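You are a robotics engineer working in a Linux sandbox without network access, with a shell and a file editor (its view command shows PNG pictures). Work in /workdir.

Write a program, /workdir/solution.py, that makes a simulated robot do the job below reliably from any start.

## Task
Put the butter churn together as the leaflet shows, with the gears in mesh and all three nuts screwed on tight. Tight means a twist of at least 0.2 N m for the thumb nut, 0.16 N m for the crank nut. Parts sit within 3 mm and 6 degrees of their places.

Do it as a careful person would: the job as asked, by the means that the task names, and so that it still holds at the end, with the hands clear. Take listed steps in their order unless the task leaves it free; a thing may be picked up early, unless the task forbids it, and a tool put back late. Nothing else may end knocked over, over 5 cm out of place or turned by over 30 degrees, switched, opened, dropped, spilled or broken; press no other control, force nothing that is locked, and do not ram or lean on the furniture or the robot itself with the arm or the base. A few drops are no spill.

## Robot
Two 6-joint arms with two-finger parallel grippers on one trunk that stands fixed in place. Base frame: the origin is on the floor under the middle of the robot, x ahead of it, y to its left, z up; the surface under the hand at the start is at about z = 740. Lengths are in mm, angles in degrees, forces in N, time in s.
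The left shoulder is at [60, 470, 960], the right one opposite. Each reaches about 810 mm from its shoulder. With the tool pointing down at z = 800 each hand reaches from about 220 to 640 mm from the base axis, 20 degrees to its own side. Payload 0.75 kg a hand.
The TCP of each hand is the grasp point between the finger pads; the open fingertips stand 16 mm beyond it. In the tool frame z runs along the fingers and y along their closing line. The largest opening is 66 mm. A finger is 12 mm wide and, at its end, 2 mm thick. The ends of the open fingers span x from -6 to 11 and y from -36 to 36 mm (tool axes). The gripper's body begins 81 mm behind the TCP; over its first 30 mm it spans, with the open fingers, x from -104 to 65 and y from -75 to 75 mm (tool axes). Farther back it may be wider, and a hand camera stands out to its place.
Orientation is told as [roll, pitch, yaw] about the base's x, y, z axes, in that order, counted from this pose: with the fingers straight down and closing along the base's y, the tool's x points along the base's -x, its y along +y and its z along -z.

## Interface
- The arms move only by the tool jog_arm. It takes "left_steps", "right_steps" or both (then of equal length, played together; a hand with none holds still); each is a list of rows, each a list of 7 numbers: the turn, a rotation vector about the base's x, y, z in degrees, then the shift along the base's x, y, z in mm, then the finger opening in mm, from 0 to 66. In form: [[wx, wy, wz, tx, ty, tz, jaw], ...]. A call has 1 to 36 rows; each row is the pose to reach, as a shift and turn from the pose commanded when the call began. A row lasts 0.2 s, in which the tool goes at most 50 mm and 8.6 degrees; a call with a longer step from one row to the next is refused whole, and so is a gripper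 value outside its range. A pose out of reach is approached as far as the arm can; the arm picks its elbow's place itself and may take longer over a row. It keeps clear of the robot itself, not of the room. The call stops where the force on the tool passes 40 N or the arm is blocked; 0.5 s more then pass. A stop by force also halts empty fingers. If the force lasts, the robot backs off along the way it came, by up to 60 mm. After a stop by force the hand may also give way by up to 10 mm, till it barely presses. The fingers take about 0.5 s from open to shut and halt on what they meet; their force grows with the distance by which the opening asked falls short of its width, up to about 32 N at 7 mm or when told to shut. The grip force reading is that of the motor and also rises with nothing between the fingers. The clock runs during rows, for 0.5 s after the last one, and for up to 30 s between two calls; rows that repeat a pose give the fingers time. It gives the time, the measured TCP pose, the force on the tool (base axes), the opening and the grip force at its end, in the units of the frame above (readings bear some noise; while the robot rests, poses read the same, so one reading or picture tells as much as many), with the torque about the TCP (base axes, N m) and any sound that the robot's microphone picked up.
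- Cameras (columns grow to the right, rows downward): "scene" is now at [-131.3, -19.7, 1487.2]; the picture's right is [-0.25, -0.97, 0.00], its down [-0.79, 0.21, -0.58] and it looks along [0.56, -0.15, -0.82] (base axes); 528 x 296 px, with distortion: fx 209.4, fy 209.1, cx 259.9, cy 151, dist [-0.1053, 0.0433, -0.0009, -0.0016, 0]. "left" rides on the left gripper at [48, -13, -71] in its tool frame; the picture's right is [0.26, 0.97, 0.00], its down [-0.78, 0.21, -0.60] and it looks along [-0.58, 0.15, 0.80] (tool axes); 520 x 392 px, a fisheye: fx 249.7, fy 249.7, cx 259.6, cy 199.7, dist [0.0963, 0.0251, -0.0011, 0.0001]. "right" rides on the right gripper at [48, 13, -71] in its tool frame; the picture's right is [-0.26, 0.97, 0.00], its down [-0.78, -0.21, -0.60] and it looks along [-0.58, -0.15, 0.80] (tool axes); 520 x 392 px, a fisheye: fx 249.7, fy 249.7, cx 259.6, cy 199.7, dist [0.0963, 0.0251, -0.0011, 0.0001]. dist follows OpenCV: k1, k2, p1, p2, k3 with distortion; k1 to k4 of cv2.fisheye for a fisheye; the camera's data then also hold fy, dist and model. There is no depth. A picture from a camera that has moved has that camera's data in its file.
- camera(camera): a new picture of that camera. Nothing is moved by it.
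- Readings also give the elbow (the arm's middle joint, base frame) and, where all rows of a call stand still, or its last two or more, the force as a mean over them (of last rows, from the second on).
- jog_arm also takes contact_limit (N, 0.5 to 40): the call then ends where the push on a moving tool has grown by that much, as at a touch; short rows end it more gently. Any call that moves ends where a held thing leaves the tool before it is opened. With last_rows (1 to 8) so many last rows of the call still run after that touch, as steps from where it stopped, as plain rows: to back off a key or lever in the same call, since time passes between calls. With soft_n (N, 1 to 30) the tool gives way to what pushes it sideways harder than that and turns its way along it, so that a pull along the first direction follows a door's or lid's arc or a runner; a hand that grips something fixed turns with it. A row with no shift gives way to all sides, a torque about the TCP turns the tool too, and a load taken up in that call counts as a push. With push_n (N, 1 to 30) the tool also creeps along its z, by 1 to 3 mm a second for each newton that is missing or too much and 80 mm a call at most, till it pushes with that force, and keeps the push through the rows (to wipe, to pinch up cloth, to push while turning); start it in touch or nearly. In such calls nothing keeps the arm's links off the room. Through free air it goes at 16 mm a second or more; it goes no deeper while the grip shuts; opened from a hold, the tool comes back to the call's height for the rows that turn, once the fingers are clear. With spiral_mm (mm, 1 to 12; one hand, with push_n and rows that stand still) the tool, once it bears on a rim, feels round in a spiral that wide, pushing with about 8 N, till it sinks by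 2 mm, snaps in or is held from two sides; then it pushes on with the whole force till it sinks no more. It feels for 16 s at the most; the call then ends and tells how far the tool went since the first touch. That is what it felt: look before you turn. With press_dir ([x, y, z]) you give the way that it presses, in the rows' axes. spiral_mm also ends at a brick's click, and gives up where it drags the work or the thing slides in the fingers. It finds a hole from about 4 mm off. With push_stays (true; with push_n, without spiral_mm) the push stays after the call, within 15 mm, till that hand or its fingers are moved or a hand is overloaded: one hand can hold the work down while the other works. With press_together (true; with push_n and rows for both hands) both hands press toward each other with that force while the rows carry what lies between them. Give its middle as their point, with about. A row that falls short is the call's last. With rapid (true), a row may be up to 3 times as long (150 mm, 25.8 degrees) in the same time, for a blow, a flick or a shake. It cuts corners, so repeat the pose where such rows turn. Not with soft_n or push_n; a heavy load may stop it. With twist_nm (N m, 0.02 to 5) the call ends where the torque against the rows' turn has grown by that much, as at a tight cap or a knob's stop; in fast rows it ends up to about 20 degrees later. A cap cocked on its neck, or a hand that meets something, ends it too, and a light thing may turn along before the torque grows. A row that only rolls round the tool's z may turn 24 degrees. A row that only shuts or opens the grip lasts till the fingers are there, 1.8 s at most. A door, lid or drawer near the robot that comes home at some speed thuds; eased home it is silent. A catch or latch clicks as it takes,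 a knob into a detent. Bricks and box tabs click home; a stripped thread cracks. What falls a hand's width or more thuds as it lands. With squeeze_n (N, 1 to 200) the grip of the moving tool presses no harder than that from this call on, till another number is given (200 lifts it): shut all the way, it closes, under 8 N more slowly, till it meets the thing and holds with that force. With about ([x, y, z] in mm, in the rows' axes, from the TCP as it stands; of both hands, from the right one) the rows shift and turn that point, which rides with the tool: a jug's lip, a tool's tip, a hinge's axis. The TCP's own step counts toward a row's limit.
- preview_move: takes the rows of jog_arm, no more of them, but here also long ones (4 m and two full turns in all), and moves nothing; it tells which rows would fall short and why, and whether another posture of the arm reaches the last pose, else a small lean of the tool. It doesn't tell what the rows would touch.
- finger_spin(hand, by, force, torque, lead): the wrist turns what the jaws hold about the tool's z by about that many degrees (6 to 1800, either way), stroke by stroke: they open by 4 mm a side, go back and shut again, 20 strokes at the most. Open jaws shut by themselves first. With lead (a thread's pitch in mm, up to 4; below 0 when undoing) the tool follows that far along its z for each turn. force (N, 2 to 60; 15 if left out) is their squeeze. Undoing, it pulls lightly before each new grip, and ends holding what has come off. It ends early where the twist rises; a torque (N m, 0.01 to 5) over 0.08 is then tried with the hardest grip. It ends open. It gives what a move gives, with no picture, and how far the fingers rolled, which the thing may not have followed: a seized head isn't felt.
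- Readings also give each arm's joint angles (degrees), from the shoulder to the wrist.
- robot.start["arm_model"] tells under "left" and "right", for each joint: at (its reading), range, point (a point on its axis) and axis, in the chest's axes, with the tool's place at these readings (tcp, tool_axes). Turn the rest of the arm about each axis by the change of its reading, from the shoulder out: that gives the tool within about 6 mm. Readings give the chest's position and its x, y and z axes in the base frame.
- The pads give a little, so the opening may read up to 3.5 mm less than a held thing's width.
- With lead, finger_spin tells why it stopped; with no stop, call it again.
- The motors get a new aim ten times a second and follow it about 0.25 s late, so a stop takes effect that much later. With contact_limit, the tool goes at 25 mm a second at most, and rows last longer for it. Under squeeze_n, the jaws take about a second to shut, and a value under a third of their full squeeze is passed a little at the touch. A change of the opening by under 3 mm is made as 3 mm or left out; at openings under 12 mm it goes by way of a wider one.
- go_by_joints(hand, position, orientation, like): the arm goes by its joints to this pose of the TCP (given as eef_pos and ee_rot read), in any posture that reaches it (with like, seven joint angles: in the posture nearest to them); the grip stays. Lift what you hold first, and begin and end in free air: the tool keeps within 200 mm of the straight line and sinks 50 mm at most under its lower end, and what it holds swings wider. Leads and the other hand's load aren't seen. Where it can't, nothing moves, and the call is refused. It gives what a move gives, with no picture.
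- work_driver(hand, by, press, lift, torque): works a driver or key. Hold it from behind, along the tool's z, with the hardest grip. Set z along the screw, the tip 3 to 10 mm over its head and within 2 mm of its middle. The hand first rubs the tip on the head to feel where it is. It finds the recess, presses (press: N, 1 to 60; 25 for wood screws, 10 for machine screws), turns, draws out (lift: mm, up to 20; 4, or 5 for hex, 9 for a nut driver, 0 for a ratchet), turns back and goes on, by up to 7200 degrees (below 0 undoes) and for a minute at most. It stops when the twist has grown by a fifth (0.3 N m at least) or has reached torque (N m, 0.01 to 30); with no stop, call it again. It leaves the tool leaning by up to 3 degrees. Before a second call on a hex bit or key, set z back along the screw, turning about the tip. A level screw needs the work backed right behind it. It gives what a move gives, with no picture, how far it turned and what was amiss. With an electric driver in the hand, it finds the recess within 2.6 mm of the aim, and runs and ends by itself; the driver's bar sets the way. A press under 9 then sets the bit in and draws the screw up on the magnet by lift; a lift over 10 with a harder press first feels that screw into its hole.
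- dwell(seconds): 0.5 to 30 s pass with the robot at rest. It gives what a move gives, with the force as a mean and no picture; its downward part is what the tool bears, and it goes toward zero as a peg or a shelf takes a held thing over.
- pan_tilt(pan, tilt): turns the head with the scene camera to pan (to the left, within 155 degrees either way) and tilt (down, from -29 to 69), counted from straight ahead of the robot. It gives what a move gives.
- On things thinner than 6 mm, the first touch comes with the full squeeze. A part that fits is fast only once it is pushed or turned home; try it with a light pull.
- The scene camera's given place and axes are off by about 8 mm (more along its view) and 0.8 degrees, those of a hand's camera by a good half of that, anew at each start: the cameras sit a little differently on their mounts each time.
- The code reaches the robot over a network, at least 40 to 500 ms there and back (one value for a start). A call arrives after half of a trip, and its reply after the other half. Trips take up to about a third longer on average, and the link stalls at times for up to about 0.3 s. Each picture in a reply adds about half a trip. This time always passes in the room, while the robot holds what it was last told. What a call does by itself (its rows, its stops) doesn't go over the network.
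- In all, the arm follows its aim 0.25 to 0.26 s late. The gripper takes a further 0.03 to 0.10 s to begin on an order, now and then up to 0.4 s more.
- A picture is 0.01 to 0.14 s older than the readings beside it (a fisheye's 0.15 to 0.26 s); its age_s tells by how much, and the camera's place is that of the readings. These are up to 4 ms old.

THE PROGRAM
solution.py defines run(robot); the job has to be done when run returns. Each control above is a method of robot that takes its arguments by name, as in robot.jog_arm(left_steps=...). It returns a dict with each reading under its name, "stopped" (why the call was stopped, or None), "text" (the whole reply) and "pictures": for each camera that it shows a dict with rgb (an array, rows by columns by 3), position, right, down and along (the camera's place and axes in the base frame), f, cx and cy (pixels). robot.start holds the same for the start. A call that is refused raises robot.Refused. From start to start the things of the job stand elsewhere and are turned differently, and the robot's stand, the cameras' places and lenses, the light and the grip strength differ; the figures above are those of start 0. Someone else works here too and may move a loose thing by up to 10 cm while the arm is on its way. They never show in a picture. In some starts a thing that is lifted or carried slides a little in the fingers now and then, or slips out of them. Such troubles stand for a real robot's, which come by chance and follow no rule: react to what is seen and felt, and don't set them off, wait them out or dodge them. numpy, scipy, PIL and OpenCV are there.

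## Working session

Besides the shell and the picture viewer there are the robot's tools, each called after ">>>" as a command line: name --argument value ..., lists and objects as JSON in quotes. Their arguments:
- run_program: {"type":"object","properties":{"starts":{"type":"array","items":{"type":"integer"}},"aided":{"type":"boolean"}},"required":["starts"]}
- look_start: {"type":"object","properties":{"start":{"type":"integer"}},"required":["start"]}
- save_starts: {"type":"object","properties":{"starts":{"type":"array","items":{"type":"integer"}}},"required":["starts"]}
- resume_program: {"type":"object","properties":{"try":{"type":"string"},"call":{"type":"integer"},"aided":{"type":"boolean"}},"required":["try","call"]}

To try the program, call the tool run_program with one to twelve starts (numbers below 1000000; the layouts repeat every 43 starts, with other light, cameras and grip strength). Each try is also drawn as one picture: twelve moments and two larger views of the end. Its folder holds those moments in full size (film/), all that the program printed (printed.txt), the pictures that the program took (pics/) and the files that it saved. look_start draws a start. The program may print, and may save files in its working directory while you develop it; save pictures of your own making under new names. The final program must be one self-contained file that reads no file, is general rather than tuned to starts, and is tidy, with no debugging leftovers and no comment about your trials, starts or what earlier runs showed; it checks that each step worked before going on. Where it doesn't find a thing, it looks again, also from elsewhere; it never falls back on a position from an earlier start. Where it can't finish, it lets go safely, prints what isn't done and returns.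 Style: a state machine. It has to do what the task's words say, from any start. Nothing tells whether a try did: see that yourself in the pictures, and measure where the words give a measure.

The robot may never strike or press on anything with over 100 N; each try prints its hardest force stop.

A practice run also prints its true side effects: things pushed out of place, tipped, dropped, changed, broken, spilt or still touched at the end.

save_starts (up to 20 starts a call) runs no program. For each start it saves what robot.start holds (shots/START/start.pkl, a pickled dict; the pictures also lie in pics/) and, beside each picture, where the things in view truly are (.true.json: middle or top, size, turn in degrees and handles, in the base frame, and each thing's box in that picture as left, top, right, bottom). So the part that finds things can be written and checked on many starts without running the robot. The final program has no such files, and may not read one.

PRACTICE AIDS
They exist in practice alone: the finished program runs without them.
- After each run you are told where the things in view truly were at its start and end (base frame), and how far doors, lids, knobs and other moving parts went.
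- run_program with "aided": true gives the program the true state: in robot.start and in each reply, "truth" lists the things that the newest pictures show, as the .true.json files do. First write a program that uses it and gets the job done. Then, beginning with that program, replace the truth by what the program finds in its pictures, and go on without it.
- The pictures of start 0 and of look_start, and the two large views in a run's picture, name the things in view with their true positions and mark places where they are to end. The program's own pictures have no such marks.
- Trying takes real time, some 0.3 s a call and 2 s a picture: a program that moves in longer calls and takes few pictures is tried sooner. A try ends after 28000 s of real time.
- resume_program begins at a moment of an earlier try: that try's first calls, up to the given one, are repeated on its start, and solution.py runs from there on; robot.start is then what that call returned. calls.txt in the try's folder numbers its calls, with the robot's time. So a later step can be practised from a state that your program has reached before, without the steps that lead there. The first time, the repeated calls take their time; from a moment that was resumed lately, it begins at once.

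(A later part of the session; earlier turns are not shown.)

```bash
cd /workdir; cat src/p6_hand.py
```

```text
# ---------------------------------------------------------------- a hand at work

CLEAR = 10.0
BACK_OFF = 70.0
LIFT = 40.0
SEATED = 3.0
STROKE = 158.0
FINGERTIP = 16.2
PAD_MIDDLE = 3.0
OVER_RIM = 10.0

Grasp = namedtuple('Grasp', 'cost thing grip tool')


def backed(T, distance):
    return T @ pose((0, 0, -distance))


def raised(T, height):
    return shifted(T, height * UP)


def grasp_pose(thing, grip, yaw, lean):
    """The tool's pose in the axes of the thing that it pinches."""
    axes = turn((0, 0, yaw)) @ turn((0, -lean, 0)) @ DOWN
    slant = np.radians(abs(lean))
    point = np.r_[grip.at, grip.tip + (FINGERTIP - grip.pinch[2]) * np.cos(slant) + 5.5 * np.sin(slant)]
    return pose(turn((0, 0, yaw * thing.round)) @ point - axes @ grip.pinch, axes)


def variants(grip):
    """A grip, and its stand-ins for cramped places, each with what it costs to fall back on it."""
    yield 0, grip
    yield 1, grip._replace(opening=grip.width + 10)
    if grip.tip < OVER_RIM < grip.top - 4.5:
        yield 3, grip._replace(tip=OVER_RIM, opening=grip.width + 10)


class Hand(Arm):
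    """An arm that knows the bench and handles its things."""

    def __init__(self, robot, side, bench):
        super().__init__(robot, side)
        self.bench, self.sign = bench, np.sign(self.chain.shoulder[1])
        self.idle_twists = [-0.13]

    # -- getting about

    def room(self, T, opening, without=None):
        """The hand's room from all things, and from the table but for the fingers' ends."""
        points, margins = hand_skin(round(opening))
        points = apply(T, points)
        return min((points[:, 2] - margins)[margins > 5].min() - TABLE, self.bench.gap(points, margins, without))

    def load_room(self, T):
        """The load's room, even if it slides down."""
        if self.cargo is None:
            return np.inf
        points = apply(raised(T @ self.cargo.held, -self.cargo.leeway), self.cargo.skin)
        return min(points[:, 2].min() - TABLE, self.bench.gap(points))

    def within_reach(self, T):
        """The pose, drawn toward the shoulder if need be."""
        out = self.chain.wrist(T) - self.chain.shoulder
        excess = norm(out[:2]) - np.sqrt(max(REACH ** 2 - out[2] ** 2, 0))
        return shifted(T, -max(excess, 0) * unit(out * (1, 1, 0)))

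    def cleared(self, T):
        """The pose, raised till the hand and its load are well clear of all things."""
        for height in range(0, 300, 6):
            U = self.within_reach(raised(T, height))
            if min(self.room(U, max(self.jaw, self.opening)), self.load_room(U)) >= CLEAR:
                break
        return U

    def go(self, goal):
        """Goes to a pose, over whatever is in the way."""
        if not self.sure:
            self.anchor()
        way = self.way(goal)
        lifts = maximum_filter1d([(self.cleared(T) - T)[2, 3] for T in way], 5)
        lifts = np.minimum(np.maximum.accumulate(lifts), np.maximum.accumulate(lifts[::-1])[::-1])
        path = [self.within_reach(raised(T, lift)) for T, lift in zip(way, lifts)]
        if lifts[0] > 0:
            self.travel(path[0], 20)
        self.follow([self.pose, *path[1:]], 35 if self.cargo is None else 25)
        if lifts[-1] > 0:
            self.travel(goal, 15)

    def park(self):
        place = np.array([330, self.sign * 380, 1010.0])
        if norm(self.pose[:3, 3] - place) > 25:
            self.jaw = OPEN
            self.go(pose(place, self.axes(place, 0, -self.sign * 20)))
        self.sure = False

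    def view(self, place, distance, lean=0, roll=0, gauge=False):
        """A picture with this place in the part of it that the fingers leave free."""
        offset = np.array([48, 0, -71]) + distance * np.array([-0.31, 0, 0.95])
        for lean in range(lean, 46):
            axes = self.axes(place, lean, roll)
            T = pose(place - axes @ offset, axes)
            if self.stretch(T) < REACH - 8:
                break
        self.jaw = OPEN
        self.go(self.cleared(T))
        return self.snap(gauge)

    def strain(self, poses, grip, without=None, roll=0.0):
        """How awkward it is to shut or open at the first pose and pass the others: infinite where that is not possible."""
        if max(map(self.stretch, poses)) > REACH - 2:
            return np.inf
        shutting = min(self.room(poses[0], opening, without) for opening in (grip.width + 2, (grip.width + grip.opening) / 2))
        if shutting < -2:
            return np.inf
        room, joints = min(shutting + 4, *(self.room(T, grip.opening, without) for T in poses)), self.joints_for(poses[0])
        low, high = self.chain.limits.T
        if room < -2 or joints[4] < 15 or (joints < low + 8).any() or (joints > high - 8).any():
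            return np.inf
        points = apply(poses[0], hand_skin(round(grip.opening))[0])
        beyond = (points[:, 0] - 0.58 * (points[:, 2] - TABLE)).max() - 645
        return abs(joints[5] - roll) / 60 + max(35 - joints[4], 0) / 10 + 0.8 * max(6 - room, 0) + np.clip(beyond / 15, 0, 2)

    # -- taking

    def best_grasp(self, thing, usual):
        if not fallen(thing.pose):
            heading = bearing(thing.pose[:3, 3] - self.chain.shoulder) - yaw_of(thing.pose)
            ways = list(itertools.product(range(usual.lean, 39, 3), usual.yaws or heading + np.arange(-150, 151, 15)))
        else:
            upward = bearing(thing.pose[2, :3])
            ways = [(side * lean, upward + 90 * (1 + side) + skew)
                    for lean in range(12, 140, 4) for side in (1, -1) for skew in (0, 15, -15)]
        best = Grasp(np.inf, thing, usual, None)
        for (extra, grip), (lean, yaw) in itertools.product(variants(usual), ways):
            cost = extra + abs(abs(lean) - grip.lean) / 10 + 3 * (lean != 0 and not any(grip.pinch[:2]))
            if cost < best.cost:
                tool = grasp_pose(thing, grip, yaw, lean)
                T = thing.pose @ tool
                cost += 2 * sum(abs(U[:3, 1] @ T[:3, 1]) > 0.75 for U in thing.missed_at(thing.pose))
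                cost += self.strain([T, backed(T, BACK_OFF / 2), backed(T, BACK_OFF), raised(T, LIFT)], grip, thing)
                best = min(best, Grasp(cost, thing, grip, tool), key=lambda grasp: grasp.cost)
        return best

    def reach_for(self, grasp):
        """Brings the open fingers around a thing, looking twice on the way."""
        thing, self.jaw = grasp.thing, grasp.grip.opening
        self.go(backed(thing.pose @ grasp.tool, BACK_OFF))
        for doubt, distance, pace in ((RESTING, 28, 20), (KNOWN, 5, 10)):
            fit = self.bench.measure_loose(self.snap(), thing, thing.pose, doubt)
            swung = tilt_of(inv(thing.pose) @ fit.seen) > 25
            thing.pose = fit.seen if fit.good else thing.pose
            if swung or not fit.good:
                thing.sure = False
                raise Trouble(f'the {thing.name} is not where it was')
            self.travel(backed(thing.pose @ grasp.tool, distance), pace)
        self.settle(thing.pose @ grasp.tool, grasp.grip.pinch, (0.7, 0.8, 1.1))

    def clasp(self, name, width, leeway=2.8):
        if abs(self.grip(0) - width) > leeway:
            raise Trouble(f'the fingers closed to {self.opening:.0f} mm, not on the {name}')

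    def pick_up(self, grasp):
        part, grip = grasp.thing, grasp.grip
        self.reach_for(grasp)
        if self.grip(0) > grip.width + 2.8 and not fallen(part.pose):
            self.grip(grip.opening)
            self.settle(raised(part.pose @ grasp.tool, 2.5), grip.pinch, (1, 0.8, 1.5))
        self.clasp(part.name, grip.width, grip.width / 2 if fallen(part.pose) else 2.8)
        held = inv(self.pose) @ part.pose
        part.held = part.grasped = shifted(held, (0, -apply(held @ grasp.tool, part.grip.pinch)[1], 0))
        self.cargo, part.score = part, 0.0
        self.travel(raised(self.pose, LIFT), 12)
        self.check_hold(self.snap(), first=True)

    def check_hold(self, picture, first=False):
        """Sees how the load lies in the fingers. It may have slid or swung; a nut, once lifted, can only slide straight down."""
        part = self.cargo

        def measure(drop, slack):
            held = shifted(part.grasped, -drop * part.grasped[:3, 2])
            lever = carry_over(inv(held))
            play = (0.3, 0.3, slack, 0.3, 0.3, 0.3) if part.thread and not first else (1.5 * slack, 1, 1.5 * slack, 1.5, 2.5 * slack, 2.5)
            doubt = lever @ spread(*play, about=part.grip.pinch) @ lever.T
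            return self.bench.measure(picture, part, picture.tool @ held, doubt, VIEW_DOUBT / 100, first)
        fit, slid = measure(0, 1), False
        if not 0 < 0.9 * part.score < fit.score:
            for other in (measure(drop, 3) for drop in np.arange(0, part.leeway, 7)):
                if other.score > (1.0 if slid else 1.08) * fit.score and part.could_hang(inv(picture.tool) @ other.seen):
                    fit, slid = other, True
        if fit.score > 0.55 * part.score:
            part.held, part.score = inv(picture.tool) @ fit.seen, fit.score
            part.grasped = part.held if slid or first else part.grasped
        part.pose = picture.tool @ part.held

    def release(self, opening):
        """Lets go and draws the fingers back."""
        if self.cargo is not None:
            self.cargo.pose, self.cargo.held, self.cargo = self.pose @ self.cargo.held, None, None
        self.relax()
        self.grip(opening)
        self.travel(self.within_reach(backed(self.pose, 55)), 15)

    # -- putting down

    def holding(self, T):
        """The tool's pose that holds the load at T."""
        return T @ inv(self.cargo.held)

    def gap_to(self, T):
        """The shift and turn that would bring the load to T."""
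        return self.miss(self.holding(T), self.cargo.held[:3, 3])

    def lie_on(self, spot, yaw, tilt):
        """The load's pose on a spot of the table, tipped toward the side that lets the hand stand steeper."""
        part = self.cargo
        axes = turn((0, 0, yaw)) @ turn(tilt * unit(np.cross(UP, part.held[2, :3]) + 1e-9))
        points = part.skin @ axes.T
        return pose(self.bench.rested(upright(*spot, TABLE))[:3, 3] - (*points[:, :2].mean(0) * (tilt > 45), points[:, 2].min()), axes)

    def free_spot(self, taker, lane):
        """A pose for the load that leaves room around it and that the taker reaches with ease: upright, if that can be."""
        part, bench, best = self.cargo, self.bench, (12.0, None)
        now = self.pose[:2, 3]
        tilts = [(0, 0), (1, 8), (2, 16), (3.5, 22)] + ([] if part.lying is None else [(5, tilt_of(part.lying))])
        spots = sorted(np.mgrid[240:500:20, -380:390:20].reshape(2, -1).T, key=lambda spot: norm(spot - now))
        for spot, (extra, tilt), yaw in itertools.product(spots, tilts, range(0, 360, 30)):
            cost = extra + norm(spot - now) / 100
            if cost < best[0]:
                T = self.lie_on(spot, yaw, tilt)
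                cost += 2 * abs(T[:2, 2] @ unit(spot - taker.chain.shoulder[:2])) * (tilt > 45)
                easy = taker.stretch(pose(T[:3, 3] + (part.grip.tip + 90) * UP, taker.axes(T[:3, 3], part.grip.lean))) < REACH - 25
                if cost < best[0] and easy and bench.gap(apply(T, part.skin)) > 25 and not bench.hinders(part, T, lane):
                    cost += self.strain([self.holding(raised(T, height)) for height in (0, LIFT)], part.grip)
                    best = min(best, (cost, T), key=lambda choice: choice[0])
        if best[1] is None:
            raise Trouble(f'there is no room to put the {part.name} down')
        return best[1]

    def set_down(self, T):
        part = self.cargo
        self.go(self.holding(raised(T, 25)))
        self.check_hold(self.snap())
        self.travel(self.holding(raised(T, 6)), 10)
        for _ in range(4):
            before = self.gap_to(T)[2]
            self.dip((0, 0, min(before, 0) - 3), part.held[:3, 3])
            if self.gap_to(T)[2] < before + 1:
                break
        self.release(part.grip.opening)
        if not fallen(T):
            part.pose = self.bench.rested(upright(*part.pose[:3, 3], yaw_of(part.pose)))

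    # -- putting on

    def see_churn(self, picture, guide):
        """Brings the churn's place up to date by one of its parts, if that shows. A glimpse of the frame can only refine it."""
        guide = self.bench.named[guide]
        expected = upright(*guide.pose[:2, 3], TABLE + guide.place[2], yaw_of(guide.pose))
        for doubt in (KNOWN, RESTING):
            fit = self.bench.measure(picture, guide, expected, doubt)
            if guide is self.bench.frame and fit.share < 0.3:
                fit = self.bench.measure(picture, guide, expected, STEADY)
            if fit.good:
                self.bench.move_churn(fit.seen @ inv(guide.local))
                return True
        return False

    def watch(self):
        picture = self.snap()
        self.check_hold(picture)
        return self.see_churn(picture, self.cargo.seat.guide)

    def best_seat(self):
        """The load's pose in the frame that this hand reaches most easily, or None if it is held badly for that."""
        part = self.cargo
        lean = tilt_of(pose(axes=DOWN) @ part.held)
        if part.thread and (lean > 4.5 or norm(part.held[:2, 3]) > 2.0) or part.seat.period and lean > 45:
            return None
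        seats = self.bench.seats(part)
        strains = [self.strain([self.holding(raised(self.bench.frame.pose @ seat, height)) for height in (0, part.seat.entry + 30)],
                               part.grip, roll=-110 if part.thread else 0) for seat in seats]
        return seats[np.argmin(strains)] if min(strains) < np.inf else None

    def hover(self, seat):
        """Brings the load to just above where it meets its seat; where it hides the churn, the camera looks from the side."""
        part, frame = self.cargo, self.bench.frame

        def above(height):
            return self.holding(raised(frame.pose @ seat, part.seat.entry + height))
        door = self.holding(shifted(frame.pose @ seat, frame.pose[:3, :3] @ part.seat.door)) if part.seat.door else above(24)
        for aside in (0, 100, -100):
            self.go(self.cleared(self.within_reach(door @ pose((0, aside, 0)))))
            if self.watch():
                break
        else:
            frame.sure = False
            raise Trouble('the churn is not where it was')
        if aside:
            self.go(self.cleared(door))
        top = above(20 if part.seat.door else (self.pose - above(0))[2, 3])
        self.travel(top, 15)
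        self.settle(top, part.held[:3, 3], (1.5, 3, 1.5), 3)
        self.watch()
        self.travel(above(10), 15)
        self.settle(above(6), part.held[:3, 3], (1.2, 2.5, 1.2), 4)
        self.watch()

    def feel_about(self, seat, attempt):
        """Lifts the load off what it has met, and comes down a little to one side."""
        if attempt % 3 == 0:
            self.watch()
        gap = self.gap_to(self.bench.frame.pose @ seat)
        aside = turn((0, 0, 137.5 * attempt)) @ (0.7 * np.sqrt(max(attempt - 2, 0)), 0, 0)
        period = self.cargo.seat.period
        twist = gap[5] + (0, 0, 3, -3, 6, -6)[attempt % 6] * (0.2 if period == 360 else 1) if period else 0
        self.peck(0.8 * (gap[:3] + aside) * (1, 1, 0), self.cargo.held[:3, 3], -twist * self.chain.sense)

    def lower(self, seat):
        """Feels the load onto what it goes on, and down till it sits."""
        part, attempts = self.cargo, 0
        aim = height = -self.gap_to(self.bench.frame.pose @ seat)[2]
        while height > SEATED or (height < aim + 1.5 and height > -SEATED):
            gap = self.gap_to(self.bench.frame.pose @ seat)
            if height > aim + 3.5:
                if part.seat.entry > 15 and height < min(SEATED + attempts / 2, 5.5):
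                    break
                if attempts == 18:
                    raise Trouble(f'the {part.name} stays {height:.0f} mm above its seat')
                self.feel_about(seat, attempts)
                attempts += 1
            elif 14 < height < part.seat.entry - 2:
                aim = max(height - 14, 6)
                centre = self.gap_to(self.bench.frame.pose @ pose(part.place, seat[:3, :3]))[:2]
                self.slide(shifted(self.pose, np.r_[0.5 * (centre - np.clip(centre, -1.5, 1.5)), aim - height]))
            else:
                aim = min(max(height - 12, -4), part.seat.entry - 6, height - 3)
                self.dip(np.r_[gap[:2] * (height > part.seat.entry), aim - height], part.held[:3, 3])
            height = -self.gap_to(self.bench.frame.pose @ seat)[2]

    # -- screwing

    def start_thread(self, seat):
        """Stands the nut on its stud and gives it a first turn, in which it has to stay there."""
        nut = self.cargo

        def off_stud():
            self.watch()
            return self.gap_to(raised(self.bench.frame.pose @ seat, nut.seat.entry))[:3]
        self.dip(self.gap_to(raised(self.bench.frame.pose @ seat, nut.seat.entry - 5))[:3], nut.held[:3, 3])
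        for attempt in range(7):
            gap = off_stud()
            if norm(gap[:2]) < 1.2 + 0.1 * attempt and abs(gap[2]) < SEATED:
                break
            self.peck(0.8 * gap * (1, 1, 0), nut.held[:3, 3])
        if norm(gap[:2]) > 3.5 or abs(gap[2]) > 2 * SEATED or tilt_of(self.pose @ pose(axes=DOWN)) > 8:
            raise Trouble(f'the {nut.name} does not stand straight on its stud')
        before, angle = self.pose, self.joints[5]
        stopped = self.roll(STROKE - angle, 12, twist_nm=0.15)['stopped']
        nut.turned = self.joints[5] - angle
        drawn_down = (before - self.pose)[2, 3] > 0.45 * PITCH * nut.turned / 360
        if stopped or norm(off_stud()[:2]) > (3.2 if drawn_down else 1.8):
            self.roll(-nut.turned, 16)
            raise Trouble(f'the thread of the {nut.name} did not take')
        self.bench.mount(nut, self.pose @ nut.held)
        nut.held, self.cargo = None, None

    def around(self, nut, height=0.0):
        """The tool's pose, rolled as it is now, that pinches a nut on its stud."""
        height += nut.still_to_go + nut.grip.tip + 1 + FINGERTIP
        return nut.pose @ upright(0, 0, height, yaw_of(inv(nut.pose) @ self.pose @ pose(axes=DOWN))) @ pose(axes=DOWN)

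    def check_around(self, nut, leeway):
        if norm(self.miss(self.around(nut), nut.grip.pinch)[:2]) > leeway:
            raise Trouble(f'the fingers do not stay around the {nut.name}')

    def regrip(self, nut, firmly=False):
        """Opens, rolls back well above the bridge and shuts again. A firm grip lies deeper, with the nut in the middle of the pads."""
        self.relax()
        self.grip(nut.grip.opening - 4)
        self.settle(self.around(nut, 4), nut.grip.pinch, (2, 2.5, 3))
        self.check_around(nut, 5)
        self.roll(-STROKE - self.joints[5], 23)
        self.check_around(nut, 10)
        self.settle(self.around(nut) @ pose((-PAD_MIDDLE * firmly, 0, 2 * firmly)), nut.grip.pinch, (1, 1.5, 1.5))
        self.clasp(nut.name, nut.grip.width)

    def run_down(self, nut):
        """Turns a nut stroke by stroke till it is nearly down, and notes the twist that the wrist reads meanwhile."""
        while nut.turned < nut.thread.turn - 60:
            if self.joints[5] > STROKE - 25 or self.jaw > 0:
                self.regrip(nut)
            angle = self.joints[5]
            self.roll(min(STROKE - 12 - angle, nut.thread.turn - 50 - nut.turned), 16, twist_nm=0.15)
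            nut.turned += self.joints[5] - angle
            if self.reply['stopped']:
                break
            self.idle_twists.append(self.twist)

    def wrench(self, nut):
        """Turns on in small steps till the nut is tight or the fingers slide over its knurl; gives the greatest twist."""
        self.regrip(nut, firmly=True)
        most, borne = 0.0, 0
        while most < nut.thread.twist and borne < 70 and self.joints[5] < STROKE - 12 and self.opening > nut.grip.width - 2:
            step = 2.5 if most > 0.1 else 6
            self.roll(step, axis=PAD_MIDDLE)
            most = max(most, np.median(self.idle_twists) - self.twist)
            borne += step * (most > 0.1)
            nut.turned += step
        return most

    def tighten(self, nut):
        for _ in range(3):
            self.run_down(nut)
            twist = self.wrench(nut)
            if twist > nut.thread.needed + 0.02:
                break
        self.release(nut.grip.opening - 4)
        if twist < nut.thread.needed:
            raise Trouble(f'the {nut.name} is not tight yet')
```

```bash
cd /workdir; cat src/p7_job.py
```

```text
# ---------------------------------------------------------------- the job

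PATIENCE = 6
FRAME_VIEWS = [(317, 0, 0, 5.0), (283, 30, 0, 2.0), (254, 5, 55, 1.5), (254, 5, -55, 1.5)]
SURVEYS = [[(550, 190, 0), (550, 400, 0), (330, 300, 0)], [(380, 50, -40), (620, 300, 40), (450, 470, -40), (260, 420, 40)]]


class Job:
    """The state machine: each state is a method that gives the next one."""

    def __init__(self, robot):
        self.robot, self.bench = robot, Bench()
        self.hands = {side: Hand(robot, side, self.bench) for side in ('left', 'right')}
        self.hand, self.part = None, None
        self.sightings, self.marks, self.setbacks = [], [], Counter()
        self.surveyed = False

    def run(self):
        state = self.start
        while state is not None:
            try:
                state = state()
            except (Trouble, self.robot.Refused) as trouble:
                print(f'{state.__name__}: {trouble}')
                self.setbacks[self.part] += 1
                if state == self.give_up:
                    state = self.let_go
                elif state == self.let_go:
                    state = self.report
                else:
                    state = self.recover if self.setbacks[self.part] <= PATIENCE else self.give_up

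    def park(self, but=None):
        for hand in self.hands.values():
            if hand.side != but:
                hand.park()

    def use(self, side):
        """Makes one hand the working one, with the other out of its way."""
        self.park(but=side)
        self.hand = self.hands[side]
        return self.hand

    def drawn_in(self):
        frame = self.bench.frame
        return apart(frame.pose, self.bench.lane()[-1]) < 25 or any(part.local is not None for part in self.bench.parts)

    def frame_from_above(self):
        """The frame's pose as the head's camera shows it."""
        frame = self.bench.frame
        for pan, tilt in ((0, 48), (25, 55), (-25, 55)):
            self.robot.pan_tilt(pan=pan, tilt=tilt)
            picture = Picture(self.robot.camera(camera='scene')['pictures']['scene'])
            picture.camera = picture.told
            spots = table_spots(picture, 7.0, 1200)
            spots = spots[np.abs(spots[:, 1] - 12 * pan) < 300]
            for merit, T in sweep(picture, frame.shape, green, spots, [upright(0, 0, TABLE, yaw) for yaw in frame.yaws], 1):
                if merit > 0.45:
                    return T
        raise Trouble('the frame is not to be seen')

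    def study_frame(self, hand, sightings, marks):
        """Looks at the frame from several sides, and after each picture works out the arms' errors anew."""
        frame, count = self.bench.frame, 0
        for distance, lean, roll, _ in FRAME_VIEWS:
            picture = hand.view(apply(frame.pose, (0, 0, 50)), distance, lean, roll, gauge=True)
            doubt = FRAME_VIEWS[count][3]
            fit = self.bench.measure(picture, frame, frame.pose, spread(8, 8, 0.3, 0.2, 0.2, 5),
                                     spread(*[3 * doubt] * 3, *[doubt] * 3), twins=not sightings)
            if fit.support > 0.5:
                count += 1
                sightings.append((hand, picture.joints, fit, len(marks) - 1))
                marks[-1][2] = yaw_of(fit.seen)
                marks[:] = calibrate(list(self.hands.values()), sightings, marks)
                self.bench.move_churn(upright(*marks[-1][:2], TABLE, marks[-1][2]))
        return count

    def move_together(self, goals):
        count = int(max(apart(hand.pose, goal) for hand, goal in goals.items()) / 10) + 2
        aims = {hand: [hand.aim(*row) for row in zip(*hand.course([hand.pose, goal], eased(count)))] for hand, goal in goals.items()}
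        reply = self.robot.jog_arm(**{hand.side + '_steps': hand.rows_for(rows) for hand, rows in aims.items()})
        for hand, rows in aims.items():
            hand.account(reply, rows[-1])
        if reply['stopped']:
            raise Trouble(f'the frame does not come along: {reply["stopped"]}')

    def behold(self, part, height=0.0):
        """Makes sure by sight that a part is on the churn, so high above its seat."""
        hand, bench = self.use(part.side), self.bench
        for roll in (None, 40, -40):
            picture = hand.snap() if roll is None else hand.view(apply(part.pose, part.shape.heart), 170, roll=roll)
            hand.see_churn(picture, part.seat.guide)
            fit = bench.measure(picture, part, raised(part.pose, height), spread(2, 2, 3, 1.5, 1.5, 3))
            error = apply(inv(bench.frame.pose), fit.seen[:3, 3]) - part.place
            if fit.good and norm(error[:2]) < 5 and abs(error[2] - height) < 4:
                return bench.mount(part, fit.seen)
        part.local, part.pose, part.sure = None, fit.seen, fit.good
        raise Trouble(f'the {part.name} does not sit in its place')

    # -- states

    def start(self):
        self.park()
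        return self.choose

    def choose(self):
        bench = self.bench
        self.part = next((part for part in bench.parts if not part.done), None)
        if self.part is None:
            return self.finish
        if not bench.frame.sure:
            return self.locate
        if not self.surveyed or self.part.pose is None:
            return self.survey
        if not self.drawn_in():
            lane = bench.lane()
            self.part = next((part for part in bench.loose() if part.pose is not None and bench.hinders(part, part.pose, lane)), None)
            return self.draw_in if self.part is None else self.find
        if self.part.local is not None:
            return self.resume if self.part.thread else self.inspect
        return self.aim

    def locate(self):
        """Finds the frame, and by it the arms' own errors."""
        self.park()
        first = self.frame_from_above()
        self.bench.move_churn(first)
        sightings, marks = list(self.sightings), [*self.marks, np.r_[first[:2, 3], yaw_of(first)]]
        counts = []
        for hand in self.hands.values():
            counts.append(self.study_frame(hand, sightings, marks))
            hand.park()
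        if min(counts) < 2 or apart(self.frame_from_above(), first) > 15:
            calibrate(list(self.hands.values()), self.sightings, self.marks)
            raise Trouble('the frame was not seen in one place throughout')
        self.sightings, self.marks, self.bench.frame.sure = sightings, marks, True
        return self.choose

    def survey(self):
        """Looks over the whole table for the loose parts and the trays."""
        loose = self.bench.loose()
        for part in loose:
            part.sure = False
        pictures, things = [], [*self.bench.trays, *loose]
        for places, perhaps_upset, least in zip(SURVEYS, ((), loose), (1.0, 0.85)):
            for hand in self.hands.values():
                self.use(hand.side)
                pictures += [hand.view((x, hand.sign * y, TABLE), 330, roll=hand.sign * roll) for x, y, roll in places]
            self.bench.discover(pictures, things, perhaps_upset, least)
            if all(thing.sure for thing in things):
                break
        self.surveyed = True
        for part in loose:
            part.pose = part.pose if part.sure else None
        if self.part.pose is None:
            raise Trouble(f'the {self.part.name} is not to be seen')
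        return self.choose

    def draw_in(self):
        """Slides the frame by its posts to where both hands reach it from above."""
        frame, lane = self.bench.frame, self.bench.lane()
        posts = sorted((POST, POST * (1, -1)), key=lambda post: -apply(frame.pose, (*post, 0))[1])
        for hand, post in zip(self.hands.values(), posts):
            grasp = hand.best_grasp(frame, Grip(post, 75, POST_TOP, 46, 11.0, 32))
            if grasp.tool is None:
                raise Trouble(f'the {hand.side} hand cannot reach the frame')
            hand.reach_for(grasp)
        frame.sure = False
        for hand in self.hands.values():
            hand.clasp('post', 11.0)
        holds = {hand: inv(upright(*frame.pose[:2, 3], TABLE, yaw_of(frame.pose))) @ hand.pose for hand in self.hands.values()}
        for T in lane:
            self.move_together({hand: shifted(T, (-6, 0, 0)) @ hold for hand, hold in holds.items()})
            self.bench.move_churn(T)
        for hand in self.hands.values():
            hand.grip(46)
        for hand in self.hands.values():
            hand.release(46)
        return self.choose

    def aim(self):
        """Sees, with an empty hand, just how the things sit that the next part has to fit."""
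        bench, part, seat = self.bench, self.part, self.part.seat
        hand = self.use(part.side)
        picture = hand.view(apply(bench.frame.pose, (*part.place[:2], STUD_TOP)), 140)
        if not hand.see_churn(picture, 'frame') and not hand.see_churn(picture, seat.guide):
            bench.frame.sure = False
            raise Trouble('the churn is not where it was')
        for name in dict.fromkeys([seat.guide, seat.on] + ['small gear'] * (part.name == 'large gear')):
            if name != 'frame':
                bench.remount(picture, bench.named[name], seat.guide)
        if part.thread and seat.on == 'bridge':
            bench.find_stud(picture, part)
        return self.find

    def find(self):
        """Looks at the part and its neighbours from above, and round about if it is gone."""
        part = self.part
        hand = self.use(part.side)
        place = apply(part.pose, part.shape.heart)
        for distance, roll in ((250, 0), (330, 50), (330, -50)):
            self.bench.review(hand.view(place, distance, roll=roll), part)
            if part.sure:
                return self.pick
        part.pose = None
        raise Trouble(f'the {part.name} is gone from its place')

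    def pick(self):
        part = self.part
        for side in sorted(self.hands, key=lambda side: side != part.side):
            grasp = self.hands[side].best_grasp(part, part.grip)
            if grasp.tool is not None:
                part.misses.append((part.pose, part.pose @ grasp.tool))
                self.use(side).pick_up(grasp)
                part.misses.pop()
                return self.put_on if self.drawn_in() else self.set_aside
        raise Trouble(f'no hand can take the {part.name} where it is')

    def set_aside(self):
        """Puts the part down where it is in nobody's way and easy to take."""
        self.hand.set_down(self.hand.free_spot(self.hands[self.part.side], self.bench.lane()))
        return self.choose

    def put_on(self):
        hand, part = self.hand, self.part
        seat = hand.best_seat() if hand.side == part.side else None
        if seat is None:
            self.setbacks[part] += 0.5
            return self.set_aside
        hand.hover(seat)
        if part.thread:
            hand.start_thread(seat)
            return self.screw
        hand.lower(seat)
        hand.release(part.grip.opening - 2)
        self.bench.mount(part, part.pose)
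        return self.inspect

    def resume(self):
        """Brings the fingers back around a nut that is on its stud."""
        hand, nut = self.use(self.part.side), self.part
        if not hand.see_churn(hand.view(apply(nut.pose, nut.shape.heart), 140), nut.seat.guide):
            self.bench.frame.sure = False
            raise Trouble('the churn is not where it was')
        self.behold(nut, nut.still_to_go)
        hand.jaw = nut.grip.opening - 4
        hand.go(hand.around(nut, 30))
        hand.travel(hand.around(nut, 3), 10)
        return self.screw

    def screw(self):
        self.hand.tighten(self.part)
        return self.inspect

    def inspect(self):
        """Checks that the part sits in its place."""
        self.behold(self.part)
        self.part.done = True
        return self.choose

    def recover(self):
        """Gets both hands into free air after a setback."""
        for hand in self.hands.values():
            hand.sure = False
            if hand.dropped:
                part, hand.cargo = hand.cargo, None
                part.pose, part.held, part.sure = upright(*apply(hand.pose, part.held[:3, 3])[:2], TABLE), None, False
            if hand.cargo is None and hand.jaw == 0:
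                hand.release(min(hand.opening + 20, OPEN))
            clear = hand.cleared(raised(hand.pose, 10))
            hand.slide(clear)
        if self.hand is not None and self.hand.cargo is not None:
            return self.put_on if self.bench.frame.sure and self.drawn_in() and self.setbacks[self.part] % 2 else self.set_aside
        return self.choose

    def give_up(self):
        if self.hand is not None and self.hand.cargo is not None and not self.hand.dropped:
            self.hand.slide(self.hand.cleared(self.hand.pose))
            self.set_aside()
        return self.let_go

    def let_go(self):
        for hand in self.hands.values():
            if hand.jaw == 0:
                hand.release(min(hand.opening + 20, OPEN))
        return self.finish()

    def finish(self):
        self.park()
        return self.report

    def report(self):
        missing = [part.name for part in self.bench.parts if not part.done]
        print('Not in place: ' + ', '.join(missing) + '.' if missing else 'The churn is put together.')


def run(robot):
    Job(robot).run()
```

```bash
cd /workdir; cat src/p3_sight.py
```

```text
# ---------------------------------------------------------------- pictures

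class Picture:
    """One camera picture with its lens."""

    def __init__(self, data):
        self.rgb = np.ascontiguousarray(data['rgb'])
        self.image = cv2.GaussianBlur(self.rgb.astype(np.float32), (0, 0), 0.6)
        self.focal = np.array([data['f'], data.get('fy', data['f'])], float)
        self.centre = np.array([data['cx'], data['cy']], float)
        self.dist = np.asarray(data['dist'], float)
        self.fisheye = data['model'] == 'fisheye'
        axes = np.array([data['right'], data['down'], data['along']], float).T
        self.told = pose(data['position'], Rotation.from_matrix(axes).as_matrix())
        self.size = np.array(self.rgb.shape[1::-1])
        self.free = np.ones(self.rgb.shape[:2], np.uint8)
        self.maps = {}

    def project(self, points):
        """Pixels of points given in the camera's axes."""
        x, y, z = np.moveaxis(np.asarray(points, float), -1, 0)
        k = self.dist
        if self.fisheye:
            r = np.hypot(x, y) + 1e-12
            t = np.minimum(np.arctan2(r, z), 1.6)
            t2 = t * t
            scale = t * (1 + t2 * (k[0] + t2 * (k[1] + t2 * (k[2] + t2 * k[3])))) / r
            flat = np.stack([x * scale, y * scale], -1)
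        else:
            x, y = x / np.maximum(z, 1e-3), y / np.maximum(z, 1e-3)
            r2 = x * x + y * y
            scale = 1 + r2 * (k[0] + r2 * (k[1] + r2 * k[4]))
            flat = np.stack([x * scale + 2 * k[2] * x * y + k[3] * (r2 + 2 * x * x),
                             y * scale + k[2] * (r2 + 2 * y * y) + 2 * k[3] * x * y], -1)
        return flat * self.focal + self.centre

    def rays(self, pixels):
        flat = ((np.asarray(pixels, float) - self.centre) / self.focal).reshape(-1, 1, 2)
        undo = cv2.fisheye.undistortPoints if self.fisheye else cv2.undistortPoints
        flat = undo(flat, np.eye(3), self.dist).reshape(-1, 2)
        return unit(np.c_[flat, np.ones(len(flat))])

    def shows(self, pixels, border=3):
        inside = ((pixels > border) & (pixels < self.size - 1 - border)).all(-1)
        spots = np.clip(np.round(pixels).astype(int), 0, self.size - 1)
        return inside & (self.free[spots[..., 1], spots[..., 0]] > 0)

    def sample(self, pixels, image=None):
        grid = pixels.astype(np.float32).reshape(len(pixels), -1, 2)
        values = cv2.remap(self.image if image is None else image, grid[..., 0], grid[..., 1],
                           cv2.INTER_LINEAR, borderMode=cv2.BORDER_REPLICATE)
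        return values.reshape(pixels.shape[:-1] + values.shape[2:])

    def normals(self, points, directions):
        pixels = self.project(points)
        along = self.project(points + 0.05 * directions) - pixels
        along /= np.linalg.norm(along, axis=-1, keepdims=True) + 1e-12
        return pixels, np.stack([-along[..., 1], along[..., 0]], -1)

    def edge_table(self, pixels, normals, reach, lines):
        """For each half pixel across each point: the offset and strength of the likeliest edge near there."""
        offsets = np.arange(-reach - 1.0, reach + 1.01, 0.5, dtype=np.float32)
        along = np.c_[normals[:, 1], -normals[:, 0]]
        line = pixels[:, None] + offsets[None, :, None] * normals[:, None]
        before, middle, after = (self.sample(line + k * along[:, None]) for k in (-0.8, 0, 0.8))
        profile = (before + middle + after) / 3
        slope = np.linalg.norm(profile[:, 2:] - profile[:, :-2], axis=-1)
        if lines.any():
            grey = profile[lines].mean(-1)
            slope[lines] = 3 * (cv2.GaussianBlur(grey, (15, 1), 4) - cv2.GaussianBlur(grey, (5, 1), 1))[:, 1:-1]
        askew = np.linalg.norm(after - before, axis=-1)[:, 2:-2] / 1.6
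        left, top, right = slope[:, :-2], slope[:, 1:-1], slope[:, 2:]
        offsets = offsets[2:-2]
        strength = ((top >= left) & (top > right) & (top > 2.5)) * top ** 3 / (top ** 2 + 2 * askew ** 2 + 1e-6)
        exact = offsets + 0.25 * np.clip((left - right) / np.minimum(left - 2 * top + right, -1e-6), -1, 1)
        nearness = 1 / (1 + (offsets[:, None] - offsets) ** 2)
        best = ((strength / (strength + 8))[:, None, :] * nearness).argmax(2)
        return np.take_along_axis(exact, best, 1), np.take_along_axis(strength, best, 1)

    def grain(self, blur):
        """Map of the edges' directions, as the cosine and sine of twice their normal's angle."""
        if blur not in self.maps:
            smooth = cv2.GaussianBlur(self.image, (0, 0), 0.7)
            gx, gy = cv2.Sobel(smooth, -1, 1, 0) / 8, cv2.Sobel(smooth, -1, 0, 1) / 8
            xx, xy, yy = (gx * gx).sum(2), (gx * gy).sum(2), (gy * gy).sum(2)
            field = np.dstack([xx - yy, 2 * xy]) * (self.free / (xx + yy + 16))[..., None]
            self.maps[blur] = cv2.GaussianBlur(field, (0, 0), blur)
        return self.maps[blur]

    def tint(self, colour, blur):
        """Map from 0 to 1 of how well each pixel has the colour."""
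        if (colour, blur) not in self.maps:
            match = np.clip(colour(*np.moveaxis(self.image, -1, 0)), 0, 1)
            self.maps[colour, blur] = cv2.GaussianBlur(match, (0, 0), blur)
        return self.maps[colour, blur]

    def mask(self, shape, T):
        """Marks what a near shape covers."""
        covered = np.zeros_like(self.free)
        for solid in shape.solids:
            corners = np.vstack([solid.low, solid.high])
            points = np.vstack([a + np.linspace(0, 1, 7)[:, None] * (corners - a)[:, None] for a in corners])
            pixels = np.clip(self.project(apply(T, points.reshape(-1, 3))), -2000, 2000)
            cv2.fillConvexPoly(covered, cv2.convexHull(np.round(pixels).astype(np.int32)), 1)
        self.free = 1 - cv2.dilate(covered, np.ones((5, 5), np.uint8))
        self.maps = {}


# ---------------------------------------------------------------- fitting shapes to pictures
# Poses are in the camera's axes here; a doubt is the covariance of a step in the shape's own axes.

PROBE = 0.01
PROBES = [nudge(step) for step in PROBE * np.eye(6)]


def outline(picture, shape, T, screens=(), whole=False):
    """The shape's edge points that should show, with their directions and tags."""
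    eye = inv(T)[:3, 3]
    points, directions, tags = shape.edges(eye)
    keep = np.ones(len(points), bool) if whole else picture.shows(picture.project(apply(T, points)))
    keep[keep] = ~shape.hides(points[keep], eye)
    for other, U in screens:
        keep[keep] = ~other.hides(apply(inv(U) @ T, points[keep]), inv(U)[:3, 3])
    return points[keep], directions[keep], tags[keep]


def contour_sides(shape, T, points, directions):
    """For each edge point: 1 or -1 where the shape fills only that side of it, else 0."""
    eye = inv(T)[:3, 3]
    across = unit(np.cross(points - eye, directions))
    filled = [shape.hides(eye + 4 * (points + side * across - eye), eye, 0) for side in (0.7, -0.7)]
    return filled[0].astype(int) - filled[1]


def sketch(picture, shape, T, screens, count):
    """A sample of the shape's edge points, with their directions and the sides on which its colour lies."""
    points, directions, tags = outline(picture, shape, T, screens, whole=True)
    chosen = np.random.default_rng(0).permutation(len(points))[:count]
    points, directions = points[chosen], directions[chosen]
    return points, directions, contour_sides(shape, T, points, directions) * shape.painted(tags[chosen])


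def likeness(picture, pixels, normals, sides, colour, blur, edges=1.0):
    """For each point: how well the picture shows an edge there, with the colour on its filled side."""
    field = picture.sample(pixels, picture.grain(blur))
    nx, ny = normals[..., 0], normals[..., 1]
    match = edges * (field[..., 0] * (nx * nx - ny * ny) + field[..., 1] * 2 * nx * ny) * np.sqrt(blur)
    if colour:
        tint, gap = picture.tint(colour, blur), (1 + blur) * normals
        ahead, behind = picture.sample(pixels + gap, tint), picture.sample(pixels - gap, tint)
        match = match + 1.5 * sides * (ahead - behind) + 0.15 * (sides == 0) * (ahead + behind)
    return match * picture.shows(pixels)


def hunt(picture, shape, colour, T, doubt, screens=(), tries=150, edges=1.0):
    """The pose within the doubt at which the shape's edges and colour match best."""
    random = np.random.default_rng(0)
    values, axes = np.linalg.eigh(doubt)
    scale = axes * np.sqrt(values)
    middle, width, merit = np.zeros(6), np.eye(6), 0.0
    for round_ in range(12):
        if round_ % 4 == 0:
            points, directions, sides = sketch(picture, shape, T @ nudge(scale @ middle), screens, 160)
            if len(points) < 8:
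                return T, 0.0
        draws = middle + random.standard_normal((tries, 6)) @ width.T
        draws[0] = middle
        steps = draws @ scale.T
        turns = T[:3, :3] @ Rotation.from_rotvec(steps[:, 3:], degrees=True).as_matrix()
        placed = points @ turns.transpose(0, 2, 1) + apply(T, steps[:, :3])[:, None]
        pixels, normals = picture.normals(placed, directions @ turns.transpose(0, 2, 1))
        scatter = np.sqrt(np.mean(((pixels - pixels[0]) * normals).sum(-1) ** 2))
        blur = min((1, 2, 4, 8), key=lambda b: abs(np.log(b * 3 / (scatter + 0.1))))
        merits = likeness(picture, pixels, normals, sides, colour, blur, edges).mean(1) - 0.003 * (draws ** 2).sum(1)
        elite = draws[np.argsort(-merits)[:max(10, tries // 12)]]
        width = np.linalg.cholesky(0.45 * width @ width.T + 0.55 * np.cov(elite.T))
        middle, merit = elite.mean(0), float(merits.max())
    return T @ nudge(scale @ middle), merit


def sweep(picture, shape, colour, spots, lies, count=5):
    """The likeliest poses of a shape in the base frame, among these poses moved onto these spots."""
    view, spots = inv(picture.camera), np.c_[spots, np.zeros(len(spots))]
    best, cells = np.full((len(spots), 2), -1.0), np.unique(spots // 120, axis=0, return_inverse=True)[1].ravel()
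    for cell, (index, lie) in itertools.product(np.unique(cells), enumerate(lies)):
        members = np.flatnonzero(cells == cell)
        if colour and shape.radius < 100:
            hearts = picture.project(apply(view, apply(lie, shape.heart) + spots[members]))
            members = members[picture.sample(hearts[None], picture.tint(colour, 4))[0] > 0.1]
        if not len(members):
            continue
        middle = spots[members].mean(0)
        T = view @ shifted(lie, middle)
        points, directions, sides = sketch(picture, shape, T, (), 90)
        placed = apply(T, points)
        normals = picture.normals(placed, directions @ T[:3, :3].T)[1]
        pixels = picture.project(placed + ((spots[members] - middle) @ view[:3, :3].T)[:, None])
        merits = likeness(picture, pixels, normals, sides, colour, 2).mean(1)
        better = merits > best[members, 0]
        best[members[better]] = np.c_[merits, np.full(len(merits), index)][better]
    found = []
    while len(found) < count and len(best) and best[:, 0].max() > 0.25:
        k = best[:, 0].argmax()
        found.append((best[k, 0], shifted(lies[int(best[k, 1])], spots[k])))
        best[np.linalg.norm(spots - spots[k], axis=1) < 10 + shape.radius / 3, 0] = -1
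    return found


class Fit:
    """A shape drawn onto a picture's edges, from a start that is near the truth."""

    def __init__(self, picture, shape, start, expected, doubt, screens=(), contour=False):
        self.expected, self.belief = expected, np.linalg.inv(doubt)
        self.pose, self.support, self.count, self.merit, self.weights = start, 0.0, 0, 0.0, np.zeros((6, 6))
        self.random = np.random.default_rng(0)
        for limit, stages in ((300, ((12, 3.0), (8, 1.5))), (900, ((4, 0), (4, 0)))):
            self.points, self.directions, self.tags = outline(picture, shape, self.pose, screens)
            if contour and len(self.points):
                self.keep(contour_sides(shape, self.pose, self.points, self.directions) != 0)
            if len(self.points) < 12:
                return
            self.keep(self.random.permutation(len(self.points))[:limit])
            for reach, scatter in stages:
                self.draw(picture, reach, scatter)
        self.count = len(self.points)
        self.matched = (self.strength > 5) & (np.abs(self.offsets) < 0.9)
        self.support = float(self.matched.mean())

    def keep(self, chosen):
        self.points, self.directions, self.tags = self.points[chosen], self.directions[chosen], self.tags[chosen]

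    def draw(self, picture, reach, scatter):
        """Lets many poses, scattered by so many pixels, sink onto the edges, and takes the best."""
        T, count = self.pose, len(self.points)
        self.pixels, normals = picture.normals(apply(T, self.points), self.directions @ T[:3, :3].T)
        moved = picture.project(np.array([apply(T @ step, self.points) for step in PROBES]))
        slopes = ((moved - self.pixels) * normals).sum(-1) / PROBE
        squares = (slopes[:, None] * slopes).reshape(36, count).T
        places, strengths = picture.edge_table(self.pixels, normals, reach, self.tags == 'line')
        astray, share = step_of(inv(T) @ self.expected), min(1, 80 / count)
        soft = np.linalg.cholesky(np.linalg.inv(6 * slopes @ slopes.T / count + self.belief * scatter ** 2 + 1e-9 * np.eye(6)))
        steps = np.zeros((1, 6))
        for width in (scatter, scatter / 2) if scatter else (0,):
            if width:
                steps = np.vstack([steps, np.resize(steps, (60, 6)) + width * self.random.standard_normal((60, 6)) @ soft.T])
            for kernel in np.geomspace(max(width * 0.7, 1), 0.8, 9):
                shifts = steps @ slopes
                cells = np.arange(count), np.clip(np.round(2 * (shifts + reach)).astype(int), 0, places.shape[1] - 1)
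                offsets, strength = places[cells] - shifts, strengths[cells]
                clear = share * strength / (strength + 8)
                merits = (clear * np.exp(-offsets ** 2)).sum(1) - 0.15 * ((astray - steps) @ self.belief * (astray - steps)).sum(1)
                weight = 4 * clear / (1 + (offsets / kernel) ** 2) ** 2
                weights = (weight @ squares).reshape(-1, 6, 6)
                pull = (weight * offsets) @ slopes.T + (astray - steps) @ self.belief
                steps = steps + 1.5 * np.linalg.solve(weights + self.belief, pull[..., None])[..., 0]
            order = np.argsort(-merits)
            steps = steps[order[:5]]
        self.pose, self.merit, self.weights = T @ nudge(steps[0]), float(merits[order[0]]), weights[order[0]]
        self.offsets, self.strength = offsets[order[0]], strength[order[0]]
```

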